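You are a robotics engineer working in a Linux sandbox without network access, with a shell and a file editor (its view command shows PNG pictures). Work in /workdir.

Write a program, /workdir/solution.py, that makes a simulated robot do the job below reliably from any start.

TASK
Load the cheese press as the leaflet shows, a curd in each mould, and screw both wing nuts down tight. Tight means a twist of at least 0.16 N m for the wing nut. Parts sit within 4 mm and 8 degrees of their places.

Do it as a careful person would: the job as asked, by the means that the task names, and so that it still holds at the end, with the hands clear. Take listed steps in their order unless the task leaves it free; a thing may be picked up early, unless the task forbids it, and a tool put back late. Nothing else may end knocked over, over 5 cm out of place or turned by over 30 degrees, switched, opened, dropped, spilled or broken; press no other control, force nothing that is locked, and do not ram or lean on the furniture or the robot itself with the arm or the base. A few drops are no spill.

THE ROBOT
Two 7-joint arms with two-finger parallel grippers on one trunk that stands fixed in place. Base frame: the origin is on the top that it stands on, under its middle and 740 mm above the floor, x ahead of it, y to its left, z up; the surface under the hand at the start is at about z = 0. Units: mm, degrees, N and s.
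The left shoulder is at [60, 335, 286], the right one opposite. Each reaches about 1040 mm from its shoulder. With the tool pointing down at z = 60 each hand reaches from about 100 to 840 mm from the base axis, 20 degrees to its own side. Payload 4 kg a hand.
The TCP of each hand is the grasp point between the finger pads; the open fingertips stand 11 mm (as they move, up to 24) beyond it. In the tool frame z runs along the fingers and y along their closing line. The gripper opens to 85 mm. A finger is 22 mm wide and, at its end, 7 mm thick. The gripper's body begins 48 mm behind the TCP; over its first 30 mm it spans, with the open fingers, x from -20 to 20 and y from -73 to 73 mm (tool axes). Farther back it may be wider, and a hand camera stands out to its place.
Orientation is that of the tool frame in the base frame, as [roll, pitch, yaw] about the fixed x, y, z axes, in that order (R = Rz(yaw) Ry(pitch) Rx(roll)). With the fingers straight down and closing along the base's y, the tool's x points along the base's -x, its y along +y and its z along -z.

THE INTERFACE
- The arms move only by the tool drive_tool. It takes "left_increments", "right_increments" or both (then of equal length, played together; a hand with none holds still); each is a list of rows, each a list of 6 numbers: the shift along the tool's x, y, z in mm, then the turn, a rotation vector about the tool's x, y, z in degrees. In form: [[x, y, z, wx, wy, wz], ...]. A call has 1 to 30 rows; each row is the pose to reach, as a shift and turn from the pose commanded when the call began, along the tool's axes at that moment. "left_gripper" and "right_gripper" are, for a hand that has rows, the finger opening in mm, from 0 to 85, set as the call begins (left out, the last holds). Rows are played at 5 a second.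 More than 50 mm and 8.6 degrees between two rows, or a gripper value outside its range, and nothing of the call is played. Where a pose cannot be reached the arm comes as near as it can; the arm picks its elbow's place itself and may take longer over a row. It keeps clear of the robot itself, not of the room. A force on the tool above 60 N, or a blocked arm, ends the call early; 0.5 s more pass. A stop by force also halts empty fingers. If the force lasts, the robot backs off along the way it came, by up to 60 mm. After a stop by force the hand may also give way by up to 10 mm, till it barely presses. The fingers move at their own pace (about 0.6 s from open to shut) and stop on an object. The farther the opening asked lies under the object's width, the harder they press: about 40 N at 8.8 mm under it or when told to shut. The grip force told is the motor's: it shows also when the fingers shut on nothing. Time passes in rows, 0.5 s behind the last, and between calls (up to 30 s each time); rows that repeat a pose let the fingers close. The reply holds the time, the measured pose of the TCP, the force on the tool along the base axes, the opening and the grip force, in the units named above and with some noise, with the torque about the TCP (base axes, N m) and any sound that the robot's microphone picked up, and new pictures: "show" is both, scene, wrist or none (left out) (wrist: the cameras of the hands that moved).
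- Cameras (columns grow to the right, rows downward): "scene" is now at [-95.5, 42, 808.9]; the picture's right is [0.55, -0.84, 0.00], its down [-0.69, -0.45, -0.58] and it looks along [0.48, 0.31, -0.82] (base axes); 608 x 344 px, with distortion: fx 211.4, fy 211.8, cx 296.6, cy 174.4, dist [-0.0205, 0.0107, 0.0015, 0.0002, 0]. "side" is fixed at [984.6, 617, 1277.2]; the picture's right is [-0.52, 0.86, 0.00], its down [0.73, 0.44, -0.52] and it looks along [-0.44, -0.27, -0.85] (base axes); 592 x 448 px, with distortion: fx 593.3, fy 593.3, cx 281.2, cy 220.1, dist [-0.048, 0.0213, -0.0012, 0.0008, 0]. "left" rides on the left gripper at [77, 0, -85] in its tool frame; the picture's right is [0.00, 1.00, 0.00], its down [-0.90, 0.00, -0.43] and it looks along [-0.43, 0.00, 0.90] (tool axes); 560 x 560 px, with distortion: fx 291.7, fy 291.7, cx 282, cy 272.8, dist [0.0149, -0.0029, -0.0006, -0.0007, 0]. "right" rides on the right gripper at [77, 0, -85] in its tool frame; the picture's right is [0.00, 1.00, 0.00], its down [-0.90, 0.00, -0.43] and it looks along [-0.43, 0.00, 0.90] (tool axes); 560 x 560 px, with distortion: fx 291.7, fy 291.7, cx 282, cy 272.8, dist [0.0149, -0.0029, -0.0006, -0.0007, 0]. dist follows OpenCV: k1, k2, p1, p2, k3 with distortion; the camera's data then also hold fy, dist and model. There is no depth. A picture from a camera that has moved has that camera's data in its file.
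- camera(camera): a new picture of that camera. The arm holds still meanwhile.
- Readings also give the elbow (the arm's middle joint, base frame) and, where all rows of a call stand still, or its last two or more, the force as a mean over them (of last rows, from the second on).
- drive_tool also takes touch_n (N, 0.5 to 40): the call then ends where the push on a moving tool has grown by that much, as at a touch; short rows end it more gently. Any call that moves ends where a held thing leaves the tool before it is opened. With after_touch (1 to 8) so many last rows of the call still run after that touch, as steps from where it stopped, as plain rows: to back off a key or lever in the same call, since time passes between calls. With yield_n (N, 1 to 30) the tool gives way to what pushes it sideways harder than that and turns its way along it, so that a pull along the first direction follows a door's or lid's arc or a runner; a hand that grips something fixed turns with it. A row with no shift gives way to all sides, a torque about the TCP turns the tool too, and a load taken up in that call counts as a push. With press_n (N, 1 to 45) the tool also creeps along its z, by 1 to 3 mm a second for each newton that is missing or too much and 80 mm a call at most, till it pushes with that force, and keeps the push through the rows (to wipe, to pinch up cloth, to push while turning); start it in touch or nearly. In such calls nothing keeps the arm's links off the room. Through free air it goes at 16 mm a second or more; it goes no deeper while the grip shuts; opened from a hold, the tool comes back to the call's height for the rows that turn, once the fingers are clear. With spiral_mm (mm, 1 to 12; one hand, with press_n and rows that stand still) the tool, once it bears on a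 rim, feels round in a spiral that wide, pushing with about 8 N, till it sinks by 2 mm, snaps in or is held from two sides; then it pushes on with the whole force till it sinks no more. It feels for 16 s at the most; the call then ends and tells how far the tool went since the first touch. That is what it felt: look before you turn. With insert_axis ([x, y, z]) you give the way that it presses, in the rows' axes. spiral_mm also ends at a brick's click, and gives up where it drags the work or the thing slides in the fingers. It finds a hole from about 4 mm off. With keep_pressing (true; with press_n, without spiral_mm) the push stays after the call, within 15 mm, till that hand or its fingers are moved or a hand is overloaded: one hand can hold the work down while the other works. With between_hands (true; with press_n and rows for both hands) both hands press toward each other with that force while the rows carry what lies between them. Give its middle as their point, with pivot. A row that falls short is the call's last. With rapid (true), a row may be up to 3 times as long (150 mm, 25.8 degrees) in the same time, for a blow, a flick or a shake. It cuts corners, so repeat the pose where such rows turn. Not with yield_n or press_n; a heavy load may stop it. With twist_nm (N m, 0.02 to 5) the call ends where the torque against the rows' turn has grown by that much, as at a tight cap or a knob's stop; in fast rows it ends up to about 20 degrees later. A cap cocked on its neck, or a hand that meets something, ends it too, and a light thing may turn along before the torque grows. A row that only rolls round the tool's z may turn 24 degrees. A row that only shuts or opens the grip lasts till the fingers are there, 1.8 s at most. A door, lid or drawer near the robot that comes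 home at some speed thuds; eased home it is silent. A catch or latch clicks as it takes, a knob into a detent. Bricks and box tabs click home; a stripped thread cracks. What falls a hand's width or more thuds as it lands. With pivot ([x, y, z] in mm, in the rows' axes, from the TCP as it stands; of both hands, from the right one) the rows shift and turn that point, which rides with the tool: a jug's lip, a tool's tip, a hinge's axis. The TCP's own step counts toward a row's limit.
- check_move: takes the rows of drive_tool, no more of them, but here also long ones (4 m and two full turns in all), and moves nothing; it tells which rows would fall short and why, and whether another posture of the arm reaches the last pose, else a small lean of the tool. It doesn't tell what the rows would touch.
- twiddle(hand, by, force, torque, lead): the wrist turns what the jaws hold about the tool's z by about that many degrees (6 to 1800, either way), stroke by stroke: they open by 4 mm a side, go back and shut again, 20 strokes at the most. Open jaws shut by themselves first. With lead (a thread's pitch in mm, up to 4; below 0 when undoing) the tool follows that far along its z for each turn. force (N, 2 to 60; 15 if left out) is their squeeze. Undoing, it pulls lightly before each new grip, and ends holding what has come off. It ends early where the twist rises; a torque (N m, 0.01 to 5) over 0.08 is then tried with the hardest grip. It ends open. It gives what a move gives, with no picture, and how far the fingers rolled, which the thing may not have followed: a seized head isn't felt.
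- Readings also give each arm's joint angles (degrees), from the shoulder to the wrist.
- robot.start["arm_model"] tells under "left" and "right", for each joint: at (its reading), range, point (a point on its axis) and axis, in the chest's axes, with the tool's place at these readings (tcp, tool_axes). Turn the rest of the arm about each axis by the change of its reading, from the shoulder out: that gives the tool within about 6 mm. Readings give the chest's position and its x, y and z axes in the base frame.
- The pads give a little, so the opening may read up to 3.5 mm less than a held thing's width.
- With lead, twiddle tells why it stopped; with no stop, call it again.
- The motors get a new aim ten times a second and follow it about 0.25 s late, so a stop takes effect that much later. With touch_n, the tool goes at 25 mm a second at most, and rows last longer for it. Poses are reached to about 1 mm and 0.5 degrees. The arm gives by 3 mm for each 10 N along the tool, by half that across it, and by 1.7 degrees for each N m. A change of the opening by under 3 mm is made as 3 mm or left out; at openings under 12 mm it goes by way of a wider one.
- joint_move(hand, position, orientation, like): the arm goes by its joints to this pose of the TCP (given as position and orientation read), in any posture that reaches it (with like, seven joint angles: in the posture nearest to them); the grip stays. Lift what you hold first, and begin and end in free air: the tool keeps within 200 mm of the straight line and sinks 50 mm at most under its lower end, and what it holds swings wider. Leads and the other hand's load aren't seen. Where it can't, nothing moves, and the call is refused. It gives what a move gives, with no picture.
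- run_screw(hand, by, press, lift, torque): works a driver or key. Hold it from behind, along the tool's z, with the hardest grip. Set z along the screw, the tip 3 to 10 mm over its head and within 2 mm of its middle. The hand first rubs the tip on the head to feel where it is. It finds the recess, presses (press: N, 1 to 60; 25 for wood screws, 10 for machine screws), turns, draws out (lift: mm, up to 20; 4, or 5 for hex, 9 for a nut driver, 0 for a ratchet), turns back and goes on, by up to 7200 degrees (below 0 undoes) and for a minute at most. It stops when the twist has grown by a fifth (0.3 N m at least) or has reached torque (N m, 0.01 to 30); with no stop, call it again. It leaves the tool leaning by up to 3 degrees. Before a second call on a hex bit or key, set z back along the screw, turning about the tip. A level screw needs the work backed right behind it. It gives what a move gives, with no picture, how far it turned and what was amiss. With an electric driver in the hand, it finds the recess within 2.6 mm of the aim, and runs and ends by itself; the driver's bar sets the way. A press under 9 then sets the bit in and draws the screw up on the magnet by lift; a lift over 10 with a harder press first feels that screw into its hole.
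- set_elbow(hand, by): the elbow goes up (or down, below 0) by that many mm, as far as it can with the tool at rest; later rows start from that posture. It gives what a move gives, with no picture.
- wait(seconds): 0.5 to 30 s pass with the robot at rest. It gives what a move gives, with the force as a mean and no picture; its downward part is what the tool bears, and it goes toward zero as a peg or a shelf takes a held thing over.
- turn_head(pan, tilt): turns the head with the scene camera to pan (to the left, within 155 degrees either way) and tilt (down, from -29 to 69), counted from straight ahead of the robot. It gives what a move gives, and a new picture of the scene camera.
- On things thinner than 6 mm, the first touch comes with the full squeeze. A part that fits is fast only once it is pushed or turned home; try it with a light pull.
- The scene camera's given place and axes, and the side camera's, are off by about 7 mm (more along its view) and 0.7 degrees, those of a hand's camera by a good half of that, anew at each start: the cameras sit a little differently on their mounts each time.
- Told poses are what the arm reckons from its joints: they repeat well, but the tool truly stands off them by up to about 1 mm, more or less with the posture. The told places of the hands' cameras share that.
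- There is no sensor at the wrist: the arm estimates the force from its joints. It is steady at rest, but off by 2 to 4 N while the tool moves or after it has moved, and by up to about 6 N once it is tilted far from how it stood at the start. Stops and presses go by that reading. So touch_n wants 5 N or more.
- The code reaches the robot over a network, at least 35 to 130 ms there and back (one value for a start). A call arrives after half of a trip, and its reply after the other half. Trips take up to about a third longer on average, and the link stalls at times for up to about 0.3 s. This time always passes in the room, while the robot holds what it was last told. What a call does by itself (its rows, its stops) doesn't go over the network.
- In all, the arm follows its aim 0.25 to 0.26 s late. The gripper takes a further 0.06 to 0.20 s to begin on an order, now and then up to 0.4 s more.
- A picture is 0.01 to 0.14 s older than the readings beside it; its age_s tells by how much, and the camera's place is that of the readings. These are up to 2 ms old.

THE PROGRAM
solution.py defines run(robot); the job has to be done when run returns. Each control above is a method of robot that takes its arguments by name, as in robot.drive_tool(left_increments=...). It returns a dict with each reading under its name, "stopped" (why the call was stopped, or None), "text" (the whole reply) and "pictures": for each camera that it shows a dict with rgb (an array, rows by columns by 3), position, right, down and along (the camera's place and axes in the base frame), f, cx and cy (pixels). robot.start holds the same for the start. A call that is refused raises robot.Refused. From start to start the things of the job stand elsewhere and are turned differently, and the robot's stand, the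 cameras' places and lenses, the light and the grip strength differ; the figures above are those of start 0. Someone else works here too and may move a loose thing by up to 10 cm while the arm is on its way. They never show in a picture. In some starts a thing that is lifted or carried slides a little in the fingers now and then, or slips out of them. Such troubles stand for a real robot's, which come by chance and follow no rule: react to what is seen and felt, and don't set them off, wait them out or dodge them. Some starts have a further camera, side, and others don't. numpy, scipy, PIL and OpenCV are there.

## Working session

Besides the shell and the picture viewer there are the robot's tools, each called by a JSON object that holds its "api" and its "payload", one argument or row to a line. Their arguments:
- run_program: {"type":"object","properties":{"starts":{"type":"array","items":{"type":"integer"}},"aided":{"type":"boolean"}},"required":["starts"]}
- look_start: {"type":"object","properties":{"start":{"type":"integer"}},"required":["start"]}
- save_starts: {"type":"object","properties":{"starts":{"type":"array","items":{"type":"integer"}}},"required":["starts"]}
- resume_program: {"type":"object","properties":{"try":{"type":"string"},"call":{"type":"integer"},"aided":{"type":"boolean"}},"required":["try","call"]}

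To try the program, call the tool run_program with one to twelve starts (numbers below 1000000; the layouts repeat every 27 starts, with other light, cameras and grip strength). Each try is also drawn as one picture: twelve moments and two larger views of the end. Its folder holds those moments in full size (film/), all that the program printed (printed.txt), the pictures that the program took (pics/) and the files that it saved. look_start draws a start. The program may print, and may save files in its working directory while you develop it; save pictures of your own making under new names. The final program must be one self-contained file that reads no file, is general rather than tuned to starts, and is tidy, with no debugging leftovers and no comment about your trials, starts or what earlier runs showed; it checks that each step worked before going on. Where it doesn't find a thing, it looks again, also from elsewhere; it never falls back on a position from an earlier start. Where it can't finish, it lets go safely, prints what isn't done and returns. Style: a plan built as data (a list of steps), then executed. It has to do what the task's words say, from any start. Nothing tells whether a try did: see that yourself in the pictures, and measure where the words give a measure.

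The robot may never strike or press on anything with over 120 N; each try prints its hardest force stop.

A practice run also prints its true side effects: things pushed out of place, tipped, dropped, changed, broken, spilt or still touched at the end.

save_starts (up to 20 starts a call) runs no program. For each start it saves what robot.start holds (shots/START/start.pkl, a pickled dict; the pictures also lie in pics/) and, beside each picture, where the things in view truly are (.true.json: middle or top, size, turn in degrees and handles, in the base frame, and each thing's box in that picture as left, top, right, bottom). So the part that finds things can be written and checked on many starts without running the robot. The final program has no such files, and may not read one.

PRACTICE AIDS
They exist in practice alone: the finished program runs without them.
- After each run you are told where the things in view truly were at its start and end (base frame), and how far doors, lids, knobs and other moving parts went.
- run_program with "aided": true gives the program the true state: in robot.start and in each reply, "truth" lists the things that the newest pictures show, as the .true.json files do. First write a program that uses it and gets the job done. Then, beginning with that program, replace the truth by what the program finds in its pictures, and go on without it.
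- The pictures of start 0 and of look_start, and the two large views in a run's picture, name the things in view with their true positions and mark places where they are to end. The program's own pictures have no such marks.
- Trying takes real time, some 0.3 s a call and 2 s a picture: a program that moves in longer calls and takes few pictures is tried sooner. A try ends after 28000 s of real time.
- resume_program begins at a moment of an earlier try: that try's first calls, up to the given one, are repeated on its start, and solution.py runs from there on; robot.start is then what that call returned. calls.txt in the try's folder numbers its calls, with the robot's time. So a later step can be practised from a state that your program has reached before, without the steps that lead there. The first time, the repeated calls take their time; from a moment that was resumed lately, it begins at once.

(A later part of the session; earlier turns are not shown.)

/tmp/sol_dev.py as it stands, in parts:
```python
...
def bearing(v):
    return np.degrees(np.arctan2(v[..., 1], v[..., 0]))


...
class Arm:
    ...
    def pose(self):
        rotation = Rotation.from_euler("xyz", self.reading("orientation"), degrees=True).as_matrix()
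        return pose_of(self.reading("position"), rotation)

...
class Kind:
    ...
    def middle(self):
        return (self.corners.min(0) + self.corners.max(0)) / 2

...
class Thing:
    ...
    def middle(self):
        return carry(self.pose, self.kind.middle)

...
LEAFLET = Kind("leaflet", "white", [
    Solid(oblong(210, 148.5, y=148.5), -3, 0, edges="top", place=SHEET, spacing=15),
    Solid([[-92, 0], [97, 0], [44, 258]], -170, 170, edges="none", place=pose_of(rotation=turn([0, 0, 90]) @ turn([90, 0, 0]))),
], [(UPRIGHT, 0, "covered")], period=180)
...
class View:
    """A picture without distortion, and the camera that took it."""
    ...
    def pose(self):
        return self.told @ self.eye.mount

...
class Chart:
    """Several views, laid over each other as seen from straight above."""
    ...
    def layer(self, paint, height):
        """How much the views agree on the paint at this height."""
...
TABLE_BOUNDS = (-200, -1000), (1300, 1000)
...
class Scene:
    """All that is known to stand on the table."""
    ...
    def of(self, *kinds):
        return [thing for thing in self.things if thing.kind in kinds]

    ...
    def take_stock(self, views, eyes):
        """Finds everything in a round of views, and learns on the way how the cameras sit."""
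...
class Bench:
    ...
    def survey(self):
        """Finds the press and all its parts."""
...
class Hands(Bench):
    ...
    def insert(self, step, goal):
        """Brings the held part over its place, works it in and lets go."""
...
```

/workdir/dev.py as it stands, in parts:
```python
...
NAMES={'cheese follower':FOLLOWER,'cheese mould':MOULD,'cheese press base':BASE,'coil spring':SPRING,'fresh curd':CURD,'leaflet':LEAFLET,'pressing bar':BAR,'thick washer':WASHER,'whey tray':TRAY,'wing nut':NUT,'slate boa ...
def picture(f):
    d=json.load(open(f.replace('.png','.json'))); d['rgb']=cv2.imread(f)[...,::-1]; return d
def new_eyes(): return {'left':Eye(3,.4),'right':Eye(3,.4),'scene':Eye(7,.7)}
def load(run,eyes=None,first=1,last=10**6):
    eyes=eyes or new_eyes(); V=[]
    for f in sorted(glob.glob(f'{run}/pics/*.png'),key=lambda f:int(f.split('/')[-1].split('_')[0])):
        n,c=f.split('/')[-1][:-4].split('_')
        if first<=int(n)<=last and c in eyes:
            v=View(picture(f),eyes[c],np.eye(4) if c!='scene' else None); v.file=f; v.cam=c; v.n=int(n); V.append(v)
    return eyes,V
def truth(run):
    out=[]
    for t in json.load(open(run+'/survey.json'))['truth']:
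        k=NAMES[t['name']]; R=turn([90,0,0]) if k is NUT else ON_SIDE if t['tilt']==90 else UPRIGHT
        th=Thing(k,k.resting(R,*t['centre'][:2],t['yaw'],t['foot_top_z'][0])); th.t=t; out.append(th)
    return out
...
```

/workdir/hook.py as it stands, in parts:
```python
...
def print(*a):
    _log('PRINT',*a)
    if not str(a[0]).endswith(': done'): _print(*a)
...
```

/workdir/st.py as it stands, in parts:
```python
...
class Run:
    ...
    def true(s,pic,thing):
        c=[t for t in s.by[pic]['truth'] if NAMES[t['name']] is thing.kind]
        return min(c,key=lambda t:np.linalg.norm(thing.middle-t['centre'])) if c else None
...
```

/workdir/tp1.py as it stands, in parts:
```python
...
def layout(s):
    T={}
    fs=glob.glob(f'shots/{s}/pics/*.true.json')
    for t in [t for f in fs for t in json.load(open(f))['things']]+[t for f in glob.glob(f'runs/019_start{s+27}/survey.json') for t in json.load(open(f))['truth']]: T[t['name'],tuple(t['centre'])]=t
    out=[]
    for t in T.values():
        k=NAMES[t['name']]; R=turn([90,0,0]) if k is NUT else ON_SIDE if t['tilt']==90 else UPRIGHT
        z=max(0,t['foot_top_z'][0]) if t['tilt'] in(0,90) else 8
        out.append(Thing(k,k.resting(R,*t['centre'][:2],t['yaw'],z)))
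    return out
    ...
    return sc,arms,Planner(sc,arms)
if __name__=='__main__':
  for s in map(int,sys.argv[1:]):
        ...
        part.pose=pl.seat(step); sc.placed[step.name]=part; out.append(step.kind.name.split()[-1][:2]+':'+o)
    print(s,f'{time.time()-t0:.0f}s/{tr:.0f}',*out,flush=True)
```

{"api": "run_program", "payload": {
  "starts": [60,51,45,44,46,47,48,53],
  "aided": true
}}

```text
start 60: the program ran to its end; ended at 19 s after 7 calls; force stops 0; side effects: none; picture: runs/024_start60/film.png
truly, at the start (base frame, mm): cheese press base middle [318.0, -13.0, 109.0], turned -91.0 degrees; whey tray middle [282.0, 394.0, 10.0], turned -95.0 degrees; pressing bar middle [150.0, -352.0, 10.0], turned 89.0 degrees; cheese mould middle [584.0, 213.0, 35.0], turned 169.0 degrees; fresh curd middle [540.0, 79.0, 27.0], turned -25.0 degrees; cheese follower middle [406.0, 304.0, 22.0], turned -34.0 degrees; coil spring middle [218.0, -466.0, 20.0], turned 77.0 degrees; thick washer middle [340.0, -311.0, 12.0], turned 174.0 degrees; cheese mould middle [200.0, 188.0, 35.0], turned 10.0 degrees; fresh curd middle [446.0, 448.0, 27.0], turned 3.0 degrees; cheese follower middle [457.0, -10.0, 22.0], turned 33.0 degrees; coil spring middle [156.0, -169.0, 20.0], turned 113.0 degrees; thick washer middle [224.0, -183.0, 4.0], turned 159.0 degrees; wing nut middle [507.0, -81.0, 10.0], turned -177.0 degrees; wing nut middle [479.0, -158.0, 10.0], turned 145.0 degrees; leaflet middle [546.0, -445.0, 133.0], turned -95.0 degrees
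truly, at the end (base frame, mm): cheese press base middle [318.0, -13.0, 109.0], turned -91.0 degrees; whey tray middle [282.0, 394.0, 10.0], turned -95.0 degrees; pressing bar middle [150.0, -352.0, 10.0], turned 89.0 degrees; cheese mould middle [584.0, 213.0, 35.0], turned 169.0 degrees; fresh curd middle [540.0, 79.0, 27.0], turned -25.0 degrees; cheese follower middle [406.0, 304.0, 22.0], turned -34.0 degrees; coil spring middle [218.0, -466.0, 20.0], turned 77.0 degrees; thick washer middle [340.0, -311.0, 12.0], turned 174.0 degrees; cheese mould middle [200.0, 188.0, 35.0], turned 10.0 degrees; fresh curd middle [446.0, 448.0, 27.0], turned 3.0 degrees; cheese follower middle [457.0, -10.0, 22.0], turned 33.0 degrees; coil spring middle [156.0, -169.0, 20.0], turned 113.0 degrees; thick washer middle [224.0, -183.0, 4.0], turned 159.0 degrees; wing nut middle [507.0, -81.0, 10.0], turned -177.0 degrees; wing nut middle [479.0, -158.0, 10.0], turned 145.0 degrees; leaflet middle [546.0, -445.0, 133.0], turned -95.0 degrees
  ~~~~~~~~~~~~~~~~~~~^^^^^^^
  File "solution.py", line 1751, in round_of_views
    if chart.at(chart.inside_table(), pose[:3, 3]) < -40:
                ~~~~~~~~~~~~~~~~~~^^
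  File "solution.py", line 706, in inside_table
    table = self.table().astype(np.uint8)
            ~~~~~~~~~~^^
  File "solution.py", line 701, in table
    outline = cv2.convexHull(cv2.findNonZero((labels == 1 + stats[1:, cv2.CC_STAT_AREA].argmax()).astype(np.uint8)))
                                                            ~~~~~~~~~~~~~~~~~~~~~~~~~~~~~~~~~~^^
ValueError: attempt to get argmax of an empty sequence

start 51: the program ran to its end; ended at 1250 s after 779 calls; force stops 0; side effects: none; picture: runs/024_start51/film.png
truly, at the start (base frame, mm): cheese press base middle [276.0, -172.0, 109.0], turned -93.0 degrees; whey tray middle [126.0, 150.0, 10.0], turned -134.0 degrees; pressing bar middle [71.0, -440.0, 10.0], turned -15.0 degrees; cheese mould middle [438.0, 332.0, 35.0], turned -179.0 degrees; fresh curd middle [465.0, -21.0, 35.0], turned 133.0 degrees; cheese follower middle [28.0, -126.0, 22.0], turned 51.0 degrees; coil spring middle [323.0, -511.0, 28.0], turned -34.0 degrees; thick washer middle [413.0, -490.0, 4.0], turned 96.0 degrees; cheese mould middle [301.0, 42.0, 35.0], turned 124.0 degrees; fresh curd middle [407.0, -122.0, 27.0], turned 8.0 degrees; cheese follower middle [544.0, -134.0, 22.0], turned -117.0 degrees; coil spring middle [387.0, -353.0, 20.0], turned -85.0 degrees; thick washer middle [392.0, -584.0, 4.0], turned 66.0 degrees; wing nut middle [102.0, -195.0, 10.0], turned -53.0 degrees; wing nut middle [389.0, -251.0, 10.0], turned -70.0 degrees; leaflet middle [543.0, -462.0, 133.0], turned -90.0 degrees
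truly, at the end (base frame, mm): cheese press base middle [275.0, -172.0, 109.0], turned -93.0 degrees; whey tray middle [275.0, -173.0, 45.0], turned -93.0 degrees; pressing bar middle [274.0, -172.0, 151.0], turned 87.0 degrees; cheese mould middle [277.0, -133.0, 74.0], turned 124.0 degrees; fresh curd middle [277.0, -132.0, 70.0], turned 138.0 degrees; cheese follower middle [277.0, -133.0, 119.0], turned 106.0 degrees; coil spring middle [280.0, -60.0, 181.0], turned 53.0 degrees; thick washer middle [280.0, -60.0, 205.0], turned 167.0 degrees; cheese mould middle [273.0, -214.0, 74.0], turned 107.0 degrees; fresh curd middle [273.0, -213.0, 70.0], turned -12.0 degrees; cheese follower middle [272.0, -214.0, 119.0], turned -140.0 degrees; coil spring middle [268.0, -285.0, 181.0], turned -76.0 degrees; thick washer middle [269.0, -284.0, 205.0], turned 131.0 degrees; wing nut middle [281.0, -60.0, 221.0], turned -60.0 degrees; wing nut middle [269.0, -284.0, 221.0], turned -100.0 degrees; peg board middle [299.0, -454.0, 12.0], turned -88.0 degrees
fit the bar: it does not sit at its place
fit the first washer: the fingers did not get hold of it
The press is loaded and both wing nuts are tight.

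start 45: the program ran to its end; ended at 1558 s after 973 calls; force stops 0; side effects: none; picture: runs/024_start45/film.png
truly, at the start (base frame, mm): cheese press base middle [267.0, 216.0, 109.0], turned 104.0 degrees; whey tray middle [203.0, 460.0, 10.0], turned 179.0 degrees; pressing bar middle [240.0, -152.0, 10.0], turned -93.0 degrees; cheese mould middle [404.0, 523.0, 35.0], turned 169.0 degrees; fresh curd middle [644.0, 504.0, 31.0], turned -170.0 degrees; cheese follower middle [451.0, 277.0, 22.0], turned -97.0 degrees; coil spring middle [363.0, 23.0, 20.0], turned -11.0 degrees; thick washer middle [433.0, 156.0, 4.0], turned 171.0 degrees; cheese mould middle [275.0, 619.0, 35.0], turned -154.0 degrees; fresh curd middle [552.0, 385.0, 33.0], turned 135.0 degrees; cheese follower middle [528.0, 129.0, 22.0], turned 57.0 degrees; coil spring middle [171.0, 7.0, 20.0], turned -149.0 degrees; thick washer middle [396.0, -294.0, 4.0], turned 172.0 degrees; wing nut middle [406.0, -38.0, 10.0], turned 87.0 degrees; wing nut middle [422.0, 100.0, 10.0], turned -104.0 degrees; peg board middle [327.0, -119.0, 12.0], turned -93.0 degrees
truly, at the end (base frame, mm): cheese press base middle [265.0, 212.0, 109.0], turned 104.0 degrees; whey tray middle [266.0, 212.0, 45.0], turned -76.0 degrees; pressing bar middle [266.0, 213.0, 151.0], turned -76.0 degrees; cheese mould middle [256.0, 250.0, 74.0], turned 122.0 degrees; fresh curd middle [275.0, 174.0, 70.0], turned 70.0 degrees; cheese follower middle [256.0, 250.0, 119.0], turned -92.0 degrees; coil spring middle [291.0, 105.0, 181.0], turned -6.0 degrees; thick washer middle [292.0, 104.0, 205.0], turned -178.0 degrees; cheese mould middle [275.0, 173.0, 74.0], turned 132.0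 degrees; fresh curd middle [255.0, 251.0, 70.0], turned 108.0 degrees; cheese follower middle [275.0, 173.0, 119.0], turned 76.0 degrees; coil spring middle [238.0, 322.0, 181.0], turned -90.0 degrees; thick washer middle [238.0, 322.0, 205.0], turned -161.0 degrees; wing nut middle [292.0, 104.0, 221.0], turned 27.0 degrees; wing nut middle [239.0, 321.0, 221.0], turned 67.0 degrees
fit the bar: it does not sit at its place
fit the bar: it does not sit at its place
fit the bar: the right arm fell short by 6 mm
fit the bar: it does not sit at its place
fit the bar: the right arm fell short by 8 mm
fit the first wing nut: the wing nut is not where it was
The press is loaded and both wing nuts are tight.

start 44: the program ran to its end; ended at 1432 s after 851 calls; force stops 0; side effects: none; picture: runs/024_start44/film.png
truly, at the start (base frame, mm): cheese press base middle [367.0, -173.0, 109.0], turned -79.0 degrees; whey tray middle [184.0, 127.0, 10.0], turned -130.0 degrees; pressing bar middle [324.0, -533.0, 10.0], turned -82.0 degrees; cheese mould middle [426.0, 290.0, 35.0], turned -143.0 degrees; fresh curd middle [399.0, 87.0, 27.0], turned 26.0 degrees; cheese follower middle [201.0, -69.0, 22.0], turned -71.0 degrees; coil spring middle [228.0, -332.0, 20.0], turned 136.0 degrees; thick washer middle [545.0, -153.0, 4.0], turned 160.0 degrees; cheese mould middle [461.0, 183.0, 35.0], turned -166.0 degrees; fresh curd middle [628.0, 103.0, 27.0], turned -66.0 degrees; cheese follower middle [571.0, -227.0, 22.0], turned -171.0 degrees; coil spring middle [203.0, -175.0, 20.0], turned -40.0 degrees; thick washer middle [459.0, -468.0, 4.0], turned 134.0 degrees; wing nut middle [468.0, -642.0, 10.0], turned 70.0 degrees; wing nut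 middle [153.0, -305.0, 10.0], turned -66.0 degrees; slate board middle [563.0, 146.0, 4.0], turned -90.0 degrees
truly, at the end (base frame, mm): cheese press base middle [366.0, -172.0, 109.0], turned -78.0 degrees; whey tray middle [367.0, -173.0, 45.0], turned -78.0 degrees; pressing bar middle [366.0, -173.0, 151.0], turned -79.0 degrees; cheese mould middle [360.0, -134.0, 74.0], turned -179.0 degrees; cheese follower middle [360.0, -134.0, 119.0], turned -58.0 degrees; coil spring middle [389.0, -282.0, 181.0], turned 146.0 degrees; thick washer middle [388.0, -281.0, 205.0], turned 144.0 degrees; cheese mould middle [376.0, -212.0, 74.0], turned 173.0 degrees; fresh curd middle [361.0, -134.0, 70.0], turned -99.0 degrees; cheese follower middle [376.0, -212.0, 119.0], turned -162.0 degrees; coil spring middle [344.0, -64.0, 181.0], turned -14.0 degrees; thick washer middle [343.0, -62.0, 205.0], turned -165.0 degrees; wing nut middle [344.0, -62.0, 221.0], turned -65.0 degrees; wing nut middle [389.0, -282.0, 221.0], turned -95.0 degrees; peg board middle [392.0, -474.0, 12.0], turned -86.0 degrees; leaflet middle [643.0, -501.0, 133.0], turned -86.0 degrees
fit the first mould: stopped in row 4 (left hand): the held thing left the tool; the commanded pose is now the measured one
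fit the bar: it does not sit at its place
The press is loaded and both wing nuts are tight.

start 46: the program ran to its end; ended at 578 s after 271 calls; force stops 0; side effects: cheese mould on the floor; cheese board was pushed out of place; cheese base is still touched; picture: runs/024_start46/film.png
truly, at the start (base frame, mm): cheese press base middle [253.0, 247.0, 109.0], turned -77.0 degrees; whey tray middle [93.0, 548.0, 10.0], turned 31.0 degrees; pressing bar middle [253.0, -71.0, 10.0], turned -78.0 degrees; cheese mould middle [318.0, 739.0, 35.0], turned -77.0 degrees; fresh curd middle [415.0, 384.0, 27.0], turned -109.0 degrees; cheese follower middle [271.0, 473.0, 22.0], turned 153.0 degrees; coil spring middle [153.0, 64.0, 20.0], turned -10.0 degrees; thick washer middle [418.0, 99.0, 4.0], turned 141.0 degrees; cheese mould middle [30.0, 224.0, 35.0], turned -74.0 degrees; fresh curd middle [384.0, 665.0, 27.0], turned 146.0 degrees; cheese follower middle [391.0, 246.0, 22.0], turned 80.0 degrees; coil spring middle [124.0, 101.0, 20.0], turned -23.0 degrees; thick washer middle [308.0, -74.0, 10.0], turned -3.0 degrees; wing nut middle [446.0, 17.0, 10.0], turned -151.0 degrees; wing nut middle [91.0, -71.0, 10.0], turned 95.0 degrees; peg board middle [334.0, -44.0, 12.0], turned -78.0 degrees
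truly, at the end (base frame, mm): cheese press base middle [174.0, 308.0, 109.0], turned -104.0 degrees; whey tray middle [174.0, 308.0, 45.0], turned -103.0 degrees; pressing bar middle [210.0, -91.0, 10.0], turned -62.0 degrees; cheese mould middle [611.0, -815.0, -705.0], turned -149.0 degrees; fresh curd middle [415.0, 384.0, 27.0], turned -109.0 degrees; cheese follower middle [271.0, 473.0, 22.0], turned 153.0 degrees; coil spring middle [153.0, 64.0, 20.0], turned -10.0 degrees; thick washer middle [268.0, -7.0, 4.0], turned 156.0 degrees; cheese mould middle [182.0, 347.0, 74.0], turned -102.0 degrees; fresh curd middle [384.0, 665.0, 27.0], turned 146.0 degrees; cheese follower middle [391.0, 248.0, 22.0], turned 80.0 degrees; coil spring middle [124.0, 101.0, 20.0], turned -23.0 degrees; thick washer middle [246.0, -112.0, 13.0], turned -62.0 degrees; wing nut middle [313.0, -63.0, 10.0], turned -174.0 degrees; wing nut middle [91.0, -71.0, 10.0], turned 95.0 degrees; slate board middle [364.0, 558.0, 4.0], turned -83.0 degrees
fit the first mould: stopped in row 6 (left hand): the held thing left the tool; the commanded pose is now the measured one
fit the second mould: stopped in row 13 (left hand): the arm was blocked; the commanded pose is now the measured one
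fit the second mould: the mould is not where it was
fit the second mould: stopped in row 13 (right hand): the arm was blocked; the commanded pose is now the measured one
fit the second mould: the right arm fell short by 28 mm
fit the second mould: the right arm fell short by 21 mm
fit the second mould: the right arm fell short by 21 mm
fit the second mould: the right arm fell short by 21 mm
fit the second mould: the right arm fell short by 19 mm
fit the second mould: the right arm fell short by 17 mm
fit the second mould: the right arm fell short by 16 mm
fit the second mould: the right arm fell short by 16 mm
fit the second mould: the right arm fell short by 15 mm
Stopped: no way was found to fit the second mould. Not done: fit the second mould, fit the first curd, fit the second curd, fit the first follower, fit the second follower, fit the bar, fit the first spring, fit the second spring, fit the first washer, fit the second washer, fit the first wing nut, tighten the first wing nut, fit the second wing nut, tighten the second wing nut.

start 47: the program ran to its end; ended at 1183 s after 720 calls; force stops 0; side effects: none; picture: runs/024_start47/film.png
truly, at the start (base frame, mm): cheese press base middle [315.0, 147.0, 109.0], turned -110.0 degrees; whey tray middle [258.0, 483.0, 10.0], turned 151.0 degrees; pressing bar middle [179.0, -142.0, 10.0], turned -101.0 degrees; cheese mould middle [431.0, 531.0, 35.0], turned -150.0 degrees; fresh curd middle [666.0, 161.0, 27.0], turned 90.0 degrees; cheese follower middle [490.0, 222.0, 22.0], turned -74.0 degrees; coil spring middle [273.0, -323.0, 20.0], turned 87.0 degrees; thick washer middle [275.0, -234.0, 12.0], turned 12.0 degrees; cheese mould middle [428.0, 429.0, 35.0], turned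 105.0 degrees; fresh curd middle [350.0, 625.0, 27.0], turned 51.0 degrees; cheese follower middle [509.0, 36.0, 22.0], turned 68.0 degrees; coil spring middle [159.0, 65.0, 20.0], turned 135.0 degrees; thick washer middle [324.0, -270.0, 4.0], turned -111.0 degrees; wing nut middle [92.0, 126.0, 10.0], turned -2.0 degrees; wing nut middle [417.0, 11.0, 10.0], turned 154.0 degrees; slate board middle [538.0, 401.0, 4.0], turned -104.0 degrees
truly, at the end (base frame, mm): cheese press base middle [314.0, 147.0, 109.0], turned -110.0 degrees; whey tray middle [314.0, 146.0, 45.0], turned 70.0 degrees; pressing bar middle [314.0, 146.0, 151.0], turned -110.0 degrees; cheese mould middle [329.0, 184.0, 74.0], turned 150.0 degrees; fresh curd middle [302.0, 110.0, 70.0], turned 61.0 degrees; cheese follower middle [329.0, 184.0, 119.0], turned -88.0 degrees; coil spring middle [353.0, 251.0, 181.0], turned 143.0 degrees; thick washer middle [276.0, 41.0, 205.0], turned 26.0 degrees; cheese mould middle [301.0, 109.0, 74.0], turned 45.0 degrees; fresh curd middle [328.0, 183.0, 70.0], turned -29.0 degrees; cheese follower middle [301.0, 109.0, 119.0], turned 59.0 degrees; coil spring middle [276.0, 41.0, 181.0], turned 115.0 degrees; thick washer middle [353.0, 252.0, 205.0], turned -63.0 degrees; wing nut middle [352.0, 252.0, 221.0], turned -128.0 degrees; wing nut middle [276.0, 41.0, 221.0], turned 133.0 degrees; leaflet middle [493.0, -269.0, 133.0], turned -106.0 degrees
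fit the second wing nut: the fingers did not get hold of it
The press is loaded and both wing nuts are tight.

start 48: the program ran to its end; ended at 1274 s after 783 calls; force stops 0; side effects: none; picture: runs/024_start48/film.png
truly, at the start (base frame, mm): cheese press base middle [493.0, 189.0, 109.0], turned 7.0 degrees; whey tray middle [245.0, 504.0, 10.0], turned -177.0 degrees; pressing bar middle [145.0, -127.0, 10.0], turned -64.0 degrees; cheese mould middle [361.0, 713.0, 35.0], turned -21.0 degrees; fresh curd middle [254.0, 646.0, 27.0], turned -173.0 degrees; cheese follower middle [174.0, 148.0, 22.0], turned 101.0 degrees; coil spring middle [398.0, -317.0, 20.0], turned 159.0 degrees; thick washer middle [430.0, -54.0, 4.0], turned -95.0 degrees; cheese mould middle [602.0, 476.0, 35.0], turned -176.0 degrees; fresh curd middle [394.0, 367.0, 27.0], turned 117.0 degrees; cheese follower middle [294.0, 303.0, 22.0], turned 76.0 degrees; coil spring middle [452.0, 23.0, 20.0], turned 96.0 degrees; thick washer middle [422.0, -191.0, 4.0], turned -151.0 degrees; wing nut middle [257.0, 87.0, 10.0], turned 102.0 degrees; wing nut middle [494.0, -158.0, 10.0], turned 57.0 degrees; slate board middle [494.0, 473.0, 4.0], turned -90.0 degrees
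truly, at the end (base frame, mm): cheese press base middle [493.0, 189.0, 109.0], turned 7.0 degrees; whey tray middle [493.0, 188.0, 45.0], turned -173.0 degrees; pressing bar middle [492.0, 189.0, 151.0], turned 6.0 degrees; cheese mould middle [532.0, 192.0, 74.0], turned -89.0 degrees; fresh curd middle [531.0, 193.0, 70.0], turned 110.0 degrees; cheese follower middle [532.0, 192.0, 119.0], turned 30.0 degrees; coil spring middle [604.0, 201.0, 181.0], turned -150.0 degrees; thick washer middle [381.0, 176.0, 205.0], turned -72.0 degrees; cheese mould middle [454.0, 183.0, 74.0], turned 148.0 degrees; fresh curd middle [455.0, 183.0, 70.0], turned 91.0 degrees; cheese follower middle [454.0, 183.0, 119.0], turned 59.0 degrees; coil spring middle [381.0, 176.0, 181.0], turned 113.0 degrees; thick washer middle [604.0, 202.0, 205.0], turned -40.0 degrees; wing nut middle [382.0, 176.0, 221.0], turned -50.0 degrees; wing nut middle [604.0, 202.0, 221.0], turned 59.0 degrees; slate board middle [494.0, 473.0, 4.0], turned -90.0 degrees
fit the first curd: stopped in row 2 (left hand): the held thing left the tool; the commanded pose is now the measured one
fit the second curd: stopped in row 3 (left hand): the held thing left the tool; the commanded pose is now the measured one
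The press is loaded and both wing nuts are tight.

start 53: the program ran to its end; ended at 1380 s after 870 calls; force stops 0; side effects: none; picture: runs/024_start53/film.png
truly, at the start (base frame, mm): cheese press base middle [349.0, -248.0, 109.0], turned 166.0 degrees; whey tray middle [125.0, -188.0, 10.0], turned -124.0 degrees; pressing bar middle [655.0, -411.0, 10.0], turned -35.0 degrees; cheese mould middle [107.0, 83.0, 35.0], turned 39.0 degrees; fresh curd middle [74.0, 204.0, 27.0], turned 42.0 degrees; cheese follower middle [361.0, 216.0, 22.0], turned -63.0 degrees; coil spring middle [586.0, -156.0, 20.0], turned -42.0 degrees; thick washer middle [828.0, -341.0, 4.0], turned -164.0 degrees; cheese mould middle [531.0, 39.0, 35.0], turned 98.0 degrees; fresh curd middle [18.0, -113.0, 27.0], turned 41.0 degrees; cheese follower middle [430.0, -8.0, 22.0], turned 126.0 degrees; coil spring middle [638.0, -153.0, 20.0], turned 132.0 degrees; thick washer middle [686.0, -179.0, 4.0], turned 124.0 degrees; wing nut middle [380.0, -70.0, 10.0], turned 144.0 degrees; wing nut middle [571.0, -429.0, 10.0], turned -118.0 degrees; slate board middle [250.0, 140.0, 4.0], turned -35.0 degrees
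truly, at the end (base frame, mm): cheese press base middle [347.0, -246.0, 109.0], turned 166.0 degrees; whey tray middle [348.0, -248.0, 45.0], turned -14.0 degrees; pressing bar middle [348.0, -246.0, 151.0], turned -14.0 degrees; cheese mould middle [310.0, -238.0, 74.0], turned -35.0 degrees; fresh curd middle [388.0, -259.0, 70.0], turned -49.0 degrees; cheese follower middle [310.0, -239.0, 119.0], turned -106.0 degrees; coil spring middle [456.0, -274.0, 181.0], turned -54.0 degrees; thick washer middle [238.0, -220.0, 205.0], turned -162.0 degrees; cheese mould middle [387.0, -258.0, 74.0], turned 73.0 degrees; fresh curd middle [310.0, -240.0, 70.0], turned 78.0 degrees; cheese follower middle [387.0, -258.0, 119.0], turned 97.0 degrees; coil spring middle [238.0, -221.0, 181.0], turned 146.0 degrees; thick washer middle [456.0, -273.0, 205.0], turned 120.0 degrees; wing nut middle [456.0, -273.0, 221.0], turned 80.0 degrees; wing nut middle [238.0, -220.0, 221.0], turned 100.0 degrees
fit the second mould: the mould is not where it was
fit the bar: the right arm fell short by 7 mm
fit the bar: the press base is not where it was
fit the bar: it does not sit at its place
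fit the bar: the left arm fell short by 25 mm
fit the second wing nut: the wing nut is not where it was
The press is loaded and both wing nuts are tight.
```

```bash
cd /workdir; sort -n /tmp/mem.txt | head -2; cat lg.sh; cut -c1-220 runs/024_start46/log.txt | sed -n 14,75p
```

```text
1998
1998
#!/bin/sh
# lg.sh run from to [grep]
awk "/$2/{p=1} p&&/$3/{exit} p" runs/$1/log.txt | grep -E "${4:-.}" | sed -E 's/^\[([0-9]*) (p[0-9]*) [0-9]*s\]/\1\2/; s/ +/ /g; s/stopped in row//; s/the force on the tool changed by as.* z/touch/' | cut -c1-170
[73 p21 142s] ===== fit the first mould
[73 p21 142s] plan left [318.8 738.4  35. ] tilt 0 hl [ 56.4 -12. ] final hl [-13.5 -12. ] 1.72
[78 p22 149s]  refine mould 0.90 [0.2 0.1 0. ] tilt 0.00 err [ 1.1 -0.4 -0. ] ttilt 0
[80 p23 151s]  refine mould 0.91 [-0.1  0.4  0. ] tilt 0.00 err [ 1. -0. -0.] ttilt 0
[89 p23 160s]  picked w 55.90 F 19.90 strain 2.40
[92 p23 164s]   stop stopped in row 6 (left hand): the held thing left the tool; the comman z [156.8, 349.8]
[92 p23 164s] PRINT fit the first mould: stopped in row 6 (left hand): the held thing left the tool; the commanded pose is now the measured one
[93 p23 165s] ===== fit the first mould
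[107 p26 185s]  search mould 3 160 (array([226.4, 809. ,  29.6]), 89, np.float64(0.9), 0.72, 'err [0.4 0.  0.6] ttilt 90')
[107 p26 185s] plan right [ 29.9 223.3  35. ] tilt 0 hl [-50. -24.] final hl [-53.9 -24. ] 3.26
[116 p27 205s]  refine mould 0.91 [-0.6 -0.2 -0. ] tilt 0.00 err [-0.7 -0.8 -0. ] ttilt 0
[118 p28 207s]  refine mould 0.91 [-0.2  0.1  0. ] tilt 0.00 err [-0.9 -0.7 -0. ] ttilt 0
[123 p28 214s]  picked w 57.50 F 26.90 strain 26.28
[128 p29 221s]  hold 0.75 0.76 0.75 0.00 d [ 0.1  0.8 -0. ] rot [-0.  -0.2 -0. ] err [-1.1 -0.   0.2] ttilt 0
[128 p29 221s]  press True 0.84/1.61 0.85/1.65 0.79/0.79 whey tray d [-1.1 -0.4] err [-0.3 -0.8 -0. ] ttilt 0 dyaw 0.2
[133 p29 228s]  lower {'slowly': 10} 0.00 F [-0.5, -0.7, 4.2]
[135 p29 233s]  lower {'slowly': 5} 0.00 F [0.6, 0.2, 4.2]
[138 p30 235s]  press True 0.86/1.69 0.85/1.67 press base d [ 0.3 -0.1] err [-0.4 -1.1  0. ] ttilt 0 dyaw 0.2
[138 p30 235s]  seated 1 0.86 [ 1.1 -0.2 -0. ] err [-1.1 -0.2 -0. ] ttilt 0
[138 p30 235s] ===== fit the second mould
[138 p30 235s] plan left [226.4 809.   29.6] tilt 89 hl [142.4 -35. ] [498.8 -96.5  43.1] hl [30.  54.4] 5.41
[147 p31 255s]  refine mould 0.77 [-0.6  0.9 -0.5] tilt 90.00 err [-0.2  0.9  0.1] ttilt 90
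[149 p32 257s]  refine mould 0.89 [ 0.   0.3 -0. ] tilt 90.00 err [-0.1  1.1  0.1] ttilt 90
[155 p32 264s]  picked w 56.70 F 20.70 strain 21.30
[160 p32 276s]   stop stopped in row 13 (left hand): the arm was blocked; the commanded pose z [120.5, 350.9]
[160 p32 276s] PRINT fit the second mould: stopped in row 13 (left hand): the arm was blocked; the commanded pose is now the measured one
[162 p32 279s]   stop stopped in row 9 (left hand): the arm was blocked (hand on something o z [136.4, 351.0]
[164 p32 280s]   stop stopped in row 6 (left hand): the arm was blocked (hand on something o z [131.3, 350.9]
[166 p32 282s]   stop stopped in row 5 (left hand): the arm was blocked (hand on something o z [129.6, 350.8]
[167 p32 284s]   stop stopped in row 11 (left hand): the arm was blocked (hand on something  z [116.5, 350.8]
[168 p32 288s]   stop stopped in row 16 (left hand): the arm was blocked (hand on something  z [115.3, 350.8]
[168 p32 288s]  lower {} 96.31 F [-0.6, 0.4, 1.0]
[170 p32 291s] ===== fit the second mould
[170 p32 291s] plan right [528.1 178.6 106.6] tilt 5 hl [-10.3  16. ] final hl [-48.  12.] 0.96
[180 p33 312s]  refine mould 0.00 [ -0.3  -2.8 -71.6] tilt 0.00 err [-30.2  97.9   6. ] ttilt 90
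[180 p33 312s] PRINT fit the second mould: the mould is not where it was
[197 p36 343s]  search mould 3 160 (array([558.2,  77.3,  29.5]), 89, np.float64(0.94), np.float64(0.66), 'err [ 0.2 -0.7  0.5] ttilt 90')
[197 p36 343s] ===== fit the second mould
[197 p36 343s] plan right [558.2  77.3  29.5] tilt 89 hl [105.5  35. ] [498.8 -83.5  43.2] hl [150.  -54.1] 4.34
[205 p36 365s]   stop stopped in row 13 (right hand): the arm was blocked; the commanded pos z [350.2, 195.6]
[205 p36 365s]   sound thud
[205 p36 365s] PRINT fit the second mould: stopped in row 13 (right hand): the arm was blocked; the commanded pose is now the measured one
[205 p36 365s] ===== fit the second mould
[205 p36 365s] plan right [558.2  77.3  29.5] tilt 89 hl [105.5  35. ] [498.8 -83.5  43.2] hl [150.  -54.1] 4.34
[206 p36 368s]   stop stopped in row 4 (right hand): the held thing left the tool; the comma z [350.2, 207.3]
[212 p36 386s] PRINT fit the second mould: the right arm fell short by 28 mm
[212 p36 386s] ===== fit the second mould
[212 p36 386s] plan right [558.2  77.3  29.5] tilt 89 hl [105.5  35. ] [498.8 -83.5  43.2] hl [150.  -54.1] 4.34
[213 p36 390s]   stop stopped in row 5 (right hand): the held thing left the tool; the comma z [350.2, 186.1]
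[219 p36 409s] PRINT fit the second mould: the right arm fell short by 21 mm
[219 p36 409s] ===== fit the second mould
[219 p36 409s] plan right [558.2  77.3  29.5] tilt 89 hl [105.5  35. ] [498.8 -83.5  43.2] hl [150.  -54.1] 4.34
[220 p36 413s]   stop stopped in row 5 (right hand): the held thing left the tool; the comma z [350.2, 182.3]
[226 p36 432s] PRINT fit the second mould: the right arm fell short by 21 mm
[226 p36 432s] ===== fit the second mould
[226 p36 432s] plan right [558.2  77.3  29.5] tilt 89 hl [105.5  35. ] [498.8 -83.5  43.2] hl [150.  -54.1] 4.34
[227 p36 436s]   stop stopped in row 4 (right hand): the held thing left the tool; the comma z [350.2, 181.9]
[233 p36 454s] PRINT fit the second mould: the right arm fell short by 21 mm
[233 p36 454s] ===== fit the second mould
[233 p36 454s] plan right [558.2  77.3  29.5] tilt 89 hl [105.5  35. ] [498.8 -83.5  43.2] hl [150.  -54.1] 4.34
[234 p36 458s]   stop stopped in row 5 (right hand): the held thing left the tool; the comma z [350.2, 184.4]
[240 p36 476s] PRINT fit the second mould: the right arm fell short by 19 mm
```

View /workdir/runs/024_start46/film.png

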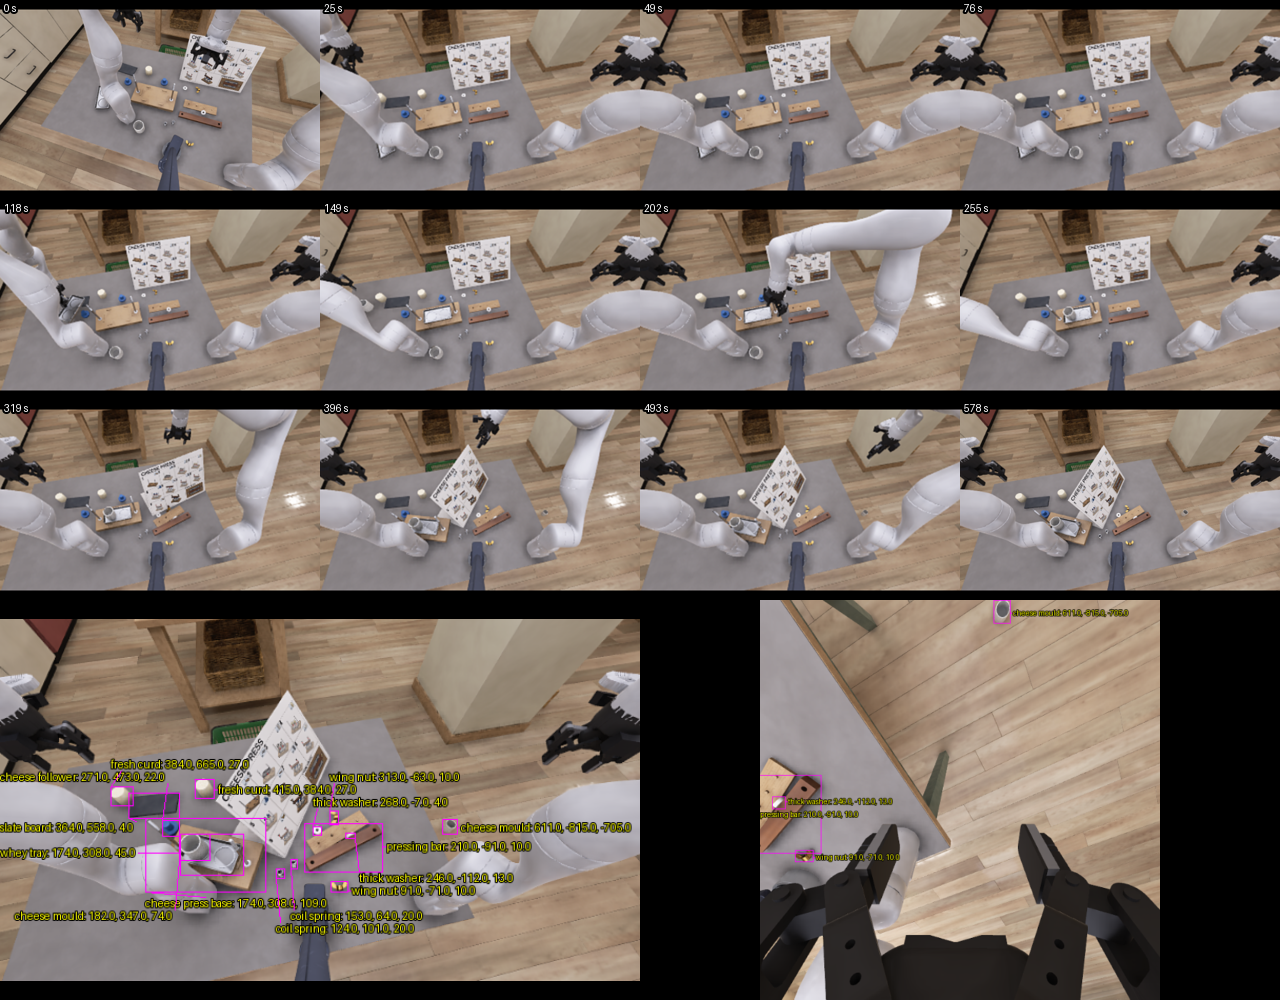

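```bash
cd /workdir && cat st.py; grep -h survey runs/024_*/log.txt | cut -c1-60; python - <<'E'
from dev import *
import pickle
for r in sorted(glob.glob('runs/02[2-4]_*')):
    s=pickle.load(open(r+'/states.pkl','rb'))
    s=[x for x in s if x['things']]
    if not s: continue
    L=[(p[:2,3].round(),round(float(bearing(p[:3,0])))) for n,p,_ in s[0]['things'] if n=='leaflet']
    print(r,L,[n for n in ('slate','peg board') if n not in [t[0] for t in s[0]['things']]])
E
```

```text
from dev import *
import pickle
KINDS={k.name:k for k in NAMES.values()}
class Run:
    def __init__(s,run):
        s.run='runs/'+run if '/' not in run else run
        s.S=pickle.load(open(s.run+'/states.pkl','rb'))
        s.files=[f for f in sorted(glob.glob(s.run+'/pics/*.png'),key=lambda f:int(f.split('/')[-1].split('_')[0])) if not f.split('/')[-1].startswith('000')]
        s.eyes=new_eyes(); s.by={x['pic']:x for x in s.S}
        n=[x['pic'] for x in s.S if x['by'][0]=='round_of_views'][:26:2]
        for p in n: s.view(p)
    def view(s,pic):
        x=s.by[pic]; f=s.files[pic-1]; assert x['side'] in f,(f,x['side'])
        eye=s.eyes[x['side']]; eye.mount=x['mount'].copy(); v=View(picture(f),eye,x['tool']); v.x=x
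        if x['held']: v.load=[Thing(KINDS[x['held'][0]],x['tool']@x['held'][1])]
        return v
    def scene(s,pic):
        sc=Scene([np.array([60,335,286.]),np.array([60,-335,286.])])
        for k,p,n in s.by[pic]['things']:
            t=Thing(KINDS[k],p.copy()); sc.things.append(t)
            if n: sc.placed[n]=t
        sc.margin=np.full((500,375),100,np.float32)
        return sc
    def true(s,pic,thing):
        c=[t for t in s.by[pic]['truth'] if NAMES[t['name']] is thing.kind]
        return min(c,key=lambda t:np.linalg.norm(thing.middle-t['centre'])) if c else None
def overlay(v,things,others,centre,half,size=560,reach=3):
    uv,l=v.project(centre); sc=size/(2*half)
    im=cv2.resize(v.rgb[...,::-1].copy(),None,fx=sc,fy=sc,interpolation=cv2.INTER_CUBIC)
    for t in things:
        tr=trace(t,v,[o for o in [*things,*others] if o is not t],reach)
        if tr is None: continue
        for (u,w),o,s in zip(v.project(tr[0])[0],tr[2],tr[3]):
            c=(128,128,128) if s<.3 else (0,255,0) if abs(o)<.7 else (0,0,255) if o>0 else (255,0,0)
            cv2.circle(im,(int(((u+.5)*sc-.5)*8),int(((w+.5)*sc-.5)*8)),10,c,-1,shift=3)
    return cv2.getRectSubPix(im,(size,size),tuple(map(float,(uv+.5)*sc-.5)))
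def ortho(v,pose,z,xr,yr,s=6):
    X,Y=np.meshgrid(np.arange(xr[0],xr[1],1/s),np.arange(yr[1],yr[0],-1/s))
    im=sample(v.rgb,v.project(carry(pose,np.stack([X,Y,X*0+z],-1)))[0])[...,::-1].copy()
    for x in range(xr[0],xr[1],5):
        cv2.line(im,(int((x-xr[0])*s),0),(int((x-xr[0])*s),6),(0,255,255))
        if x%10==0: cv2.putText(im,str(x),(int((x-xr[0])*s)-8,18),0,.4,(0,255,255))
    for y in range(yr[0],yr[1],5):
        cv2.line(im,(0,int((yr[1]-y)*s)),(6,int((yr[1]-y)*s)),(0,255,255))
        if y%10==0: cv2.putText(im,str(y),(8,int((yr[1]-y)*s)+4),0,.4,(0,255,255))
    return im
[52 p23 91s] survey 18 [] [array([ 0.4,  0.3, -3.1]), array(
[47 p20 84s] survey 18 [] [array([-4.1, -4.6,  2. ]), array(
[41 p17 76s] survey 17 [] [array([  0.8,   3.6, -10.8]), arr
[42 p18 77s] survey 18 [] [array([3.7, 0. , 8.4]), array([ 0
[46 p20 84s] survey 18 [] [array([ 1.9, -0.2,  7.7]), array(
[36 p15 69s] survey 18 [] [array([-0.9,  4. , -2.9]), array(
[44 p19 78s] survey 18 [] [array([-5.7,  0.4,  6.2]), array(
    self.survey()
  File "solution.py", line 1766, in survey
runs/022_start39 [(array([ 504., -219.]), -106)] []
runs/022_start4 [(array([ 478., -315.]), -99)] []
runs/022_start40 [(array([ 596., -133.]), -89)] []
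runs/022_start41 [(array([ 612., -363.]), -81)] []
runs/022_start42 [(array([ 671., -345.]), -83)] []
runs/022_start7 [(array([805., 267.]), 0)] []
runs/023_start55 [(array([ 562., -421.]), -98)] []
runs/023_start59 [(array([806., 170.]), -9)] []
runs/023_start65 [(array([931., 104.]), 164)] []
runs/024_start44 [(array([ 644., -501.]), -85)] []
runs/024_start45 [(array([ 595., -158.]), -94)] []
runs/024_start46 [] []
runs/024_start47 [(array([ 494., -268.]), -106)] []
runs/024_start48 [(array([ 636., -124.]), -90)] []
runs/024_start51 [(array([ 541., -452.]), -92)] []
runs/024_start53 [(array([806., -85.]), -37)] []
```

```bash
cd /workdir && ls *.py | tr '\n' ' '; python - <<'E'
from dev import *
eyes,V=load('runs/024_start46',last=41)
print(len(V))
ims=[cv2.resize(v.rgb[...,::-1],(280,280)) for v in V]+[np.zeros((280,280,3),np.uint8)]*(18-len(V))
cv2.imwrite('/tmp/v.png',np.vstack([np.hstack(ims[i:i+6]) for i in (0,6,12)]))
for s in range(27):
    T={(tuple(t['centre'][:2]),t['yaw']) for f in glob.glob(f'shots/{s}/pics/*.true.json') for t in json.load(open(f))['things'] if t['name']=='leaflet'}
    print(s,*T,end='; ')
E
```

```text
bs.py cal1.py cam.py crops.py cu.py dbg1.py dbg2.py dev.py e1.py ed.py exlib.py force.py gp.py hook.py ih.py ih2.py ih3.py inject.py ins.py lay.py lay2.py mo.py mont.py mv.py rf.py sl.py solution.py st.py stat1.py stat2.py t_survey.py tp1.py tp2.py tr.py tv1.py tv2.py tv3.py tv4.py tv5.py tv6.py tv7.py tv8.py tz.py ud.py 13
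0; 1 ((562.0, -422.0), -98.0); 2 ((646.0, -322.0), -85.0); 3; 4; 5; 6; 7; 8 ((570.0, -107.0), -96.0); 9; 10; 11; 12; 13 ((596.0, -133.0), -88.0); 14; 15 ((671.0, -344.0), -83.0); 16; 17 ((643.0, -501.0), -86.0); 18; 19; 20; 21; 22; 23 ((657.0, -351.0), -81.0); 24 ((543.0, -461.0), -90.0); 25; 26; 
```

View /tmp/v.png

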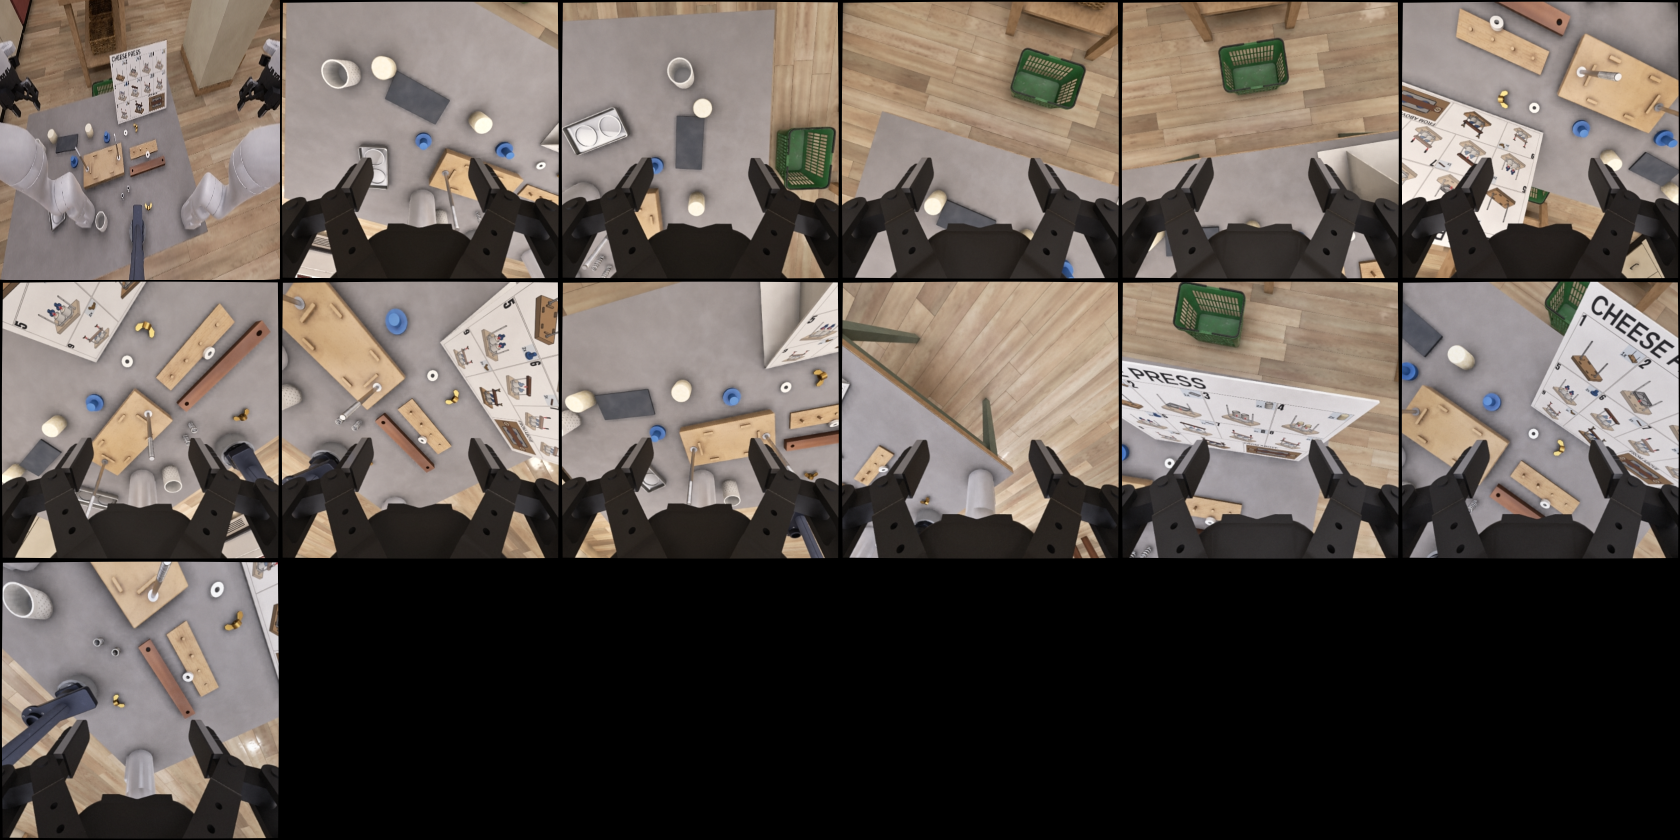

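```bash
cd /workdir && cat > sv.py <<'E'
from dev import *
import pickle,os
def survey_set(run):
    run='runs/'+run if '/' not in run else run
    files=[f for f in sorted(glob.glob(run+'/pics/*.png'),key=lambda f:int(f.split('/')[-1].split('_')[0])) if not f.split('/')[-1].startswith('000')]
    if os.path.exists(run+'/survey.json'): T=json.load(open(run+'/survey.json'))['truth']; n=len(files)
    else:
        St=[x for x in pickle.load(open(run+'/states.pkl','rb')) if 'survey' in x['by']]; n=St[-1]['pic']
        T=list({(t['name'],*np.round(np.array(t['centre'])/6)):t for x in St for t in x['truth']}.values())
    eyes=new_eyes(); V=[]
    for f in files[:n]:
        c=f[:-4].split('_')[-1]
        if c in eyes: V.append(View(picture(f),eyes[c],np.eye(4) if c!='scene' else None))
    return eyes,V,T
RUNS=[r for r in sorted(glob.glob('runs/0*')) if (os.path.exists(r+'/survey.json') or os.path.exists(r+'/states.pkl')) and r>'runs/019' and len(glob.glob(r+'/pics/*.png'))>14]
SH=[np.array([60,335,286.]),np.array([60,-335,286.])]
if __name__=='__main__':
  for r in [r for r in RUNS if any(a in r for a in sys.argv[1:])]:
    try: eyes,V,T=survey_set(r)
    except Exception as e: print(r,'skip',repr(e)[:40]); continue
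    sc=Scene(SH); t0=time.time(); sc.take_stock(V,eyes.values()); out=[]
    for th in sc.things:
        c=[t for t in T if NAMES[t['name']] is th.kind]
        if not c: out.append(f'{th.kind.name}?{th.middle[:2].round()}{bearing(th.pose[:3,0]):.0f} s{th.score:.2f} l{th.look:.2f}') if th.kind is LEAFLET else 0; continue
        e=min(np.linalg.norm(th.middle[:2]-t['centre'][:2]) for t in c)
        if e>3 or th.kind is LEAFLET: out.append(f'{th.kind.name} e{e:.0f} s{th.score:.2f} l{th.look:.2f}')
    print(r[5:],len(V),f'{time.time()-t0:.0f}s',[k.name for k in NAMES.values() if len(sc.of(k))<k.count] or '',*out,flush=True)
E
cat > /tmp/lf.py <<'E'
import sys; sys.path.insert(0,'/workdir')
from sv import *
ims=[]
for r in ['024_start46','023_start65','022_start7','024_start51']:
    eyes,V,T=survey_set(r); sc=Scene(SH)
    ch=Chart(V,*TABLE_BOUNDS,sc.robot,8)
    row=[ch.layer('table',0)]+[ch.layer('white',h) for h in (20,90,160,250,300)]+[1-ch.layer('table',h) for h in (90,250)]
    ims.append(np.hstack([np.pad(x,2,constant_values=1) for x in row]))
cv2.imwrite('/tmp/v.png',(np.vstack(ims)*255).clip(0,255).astype(np.uint8))
E
python /tmp/lf.py
```

```text
(no output)
```

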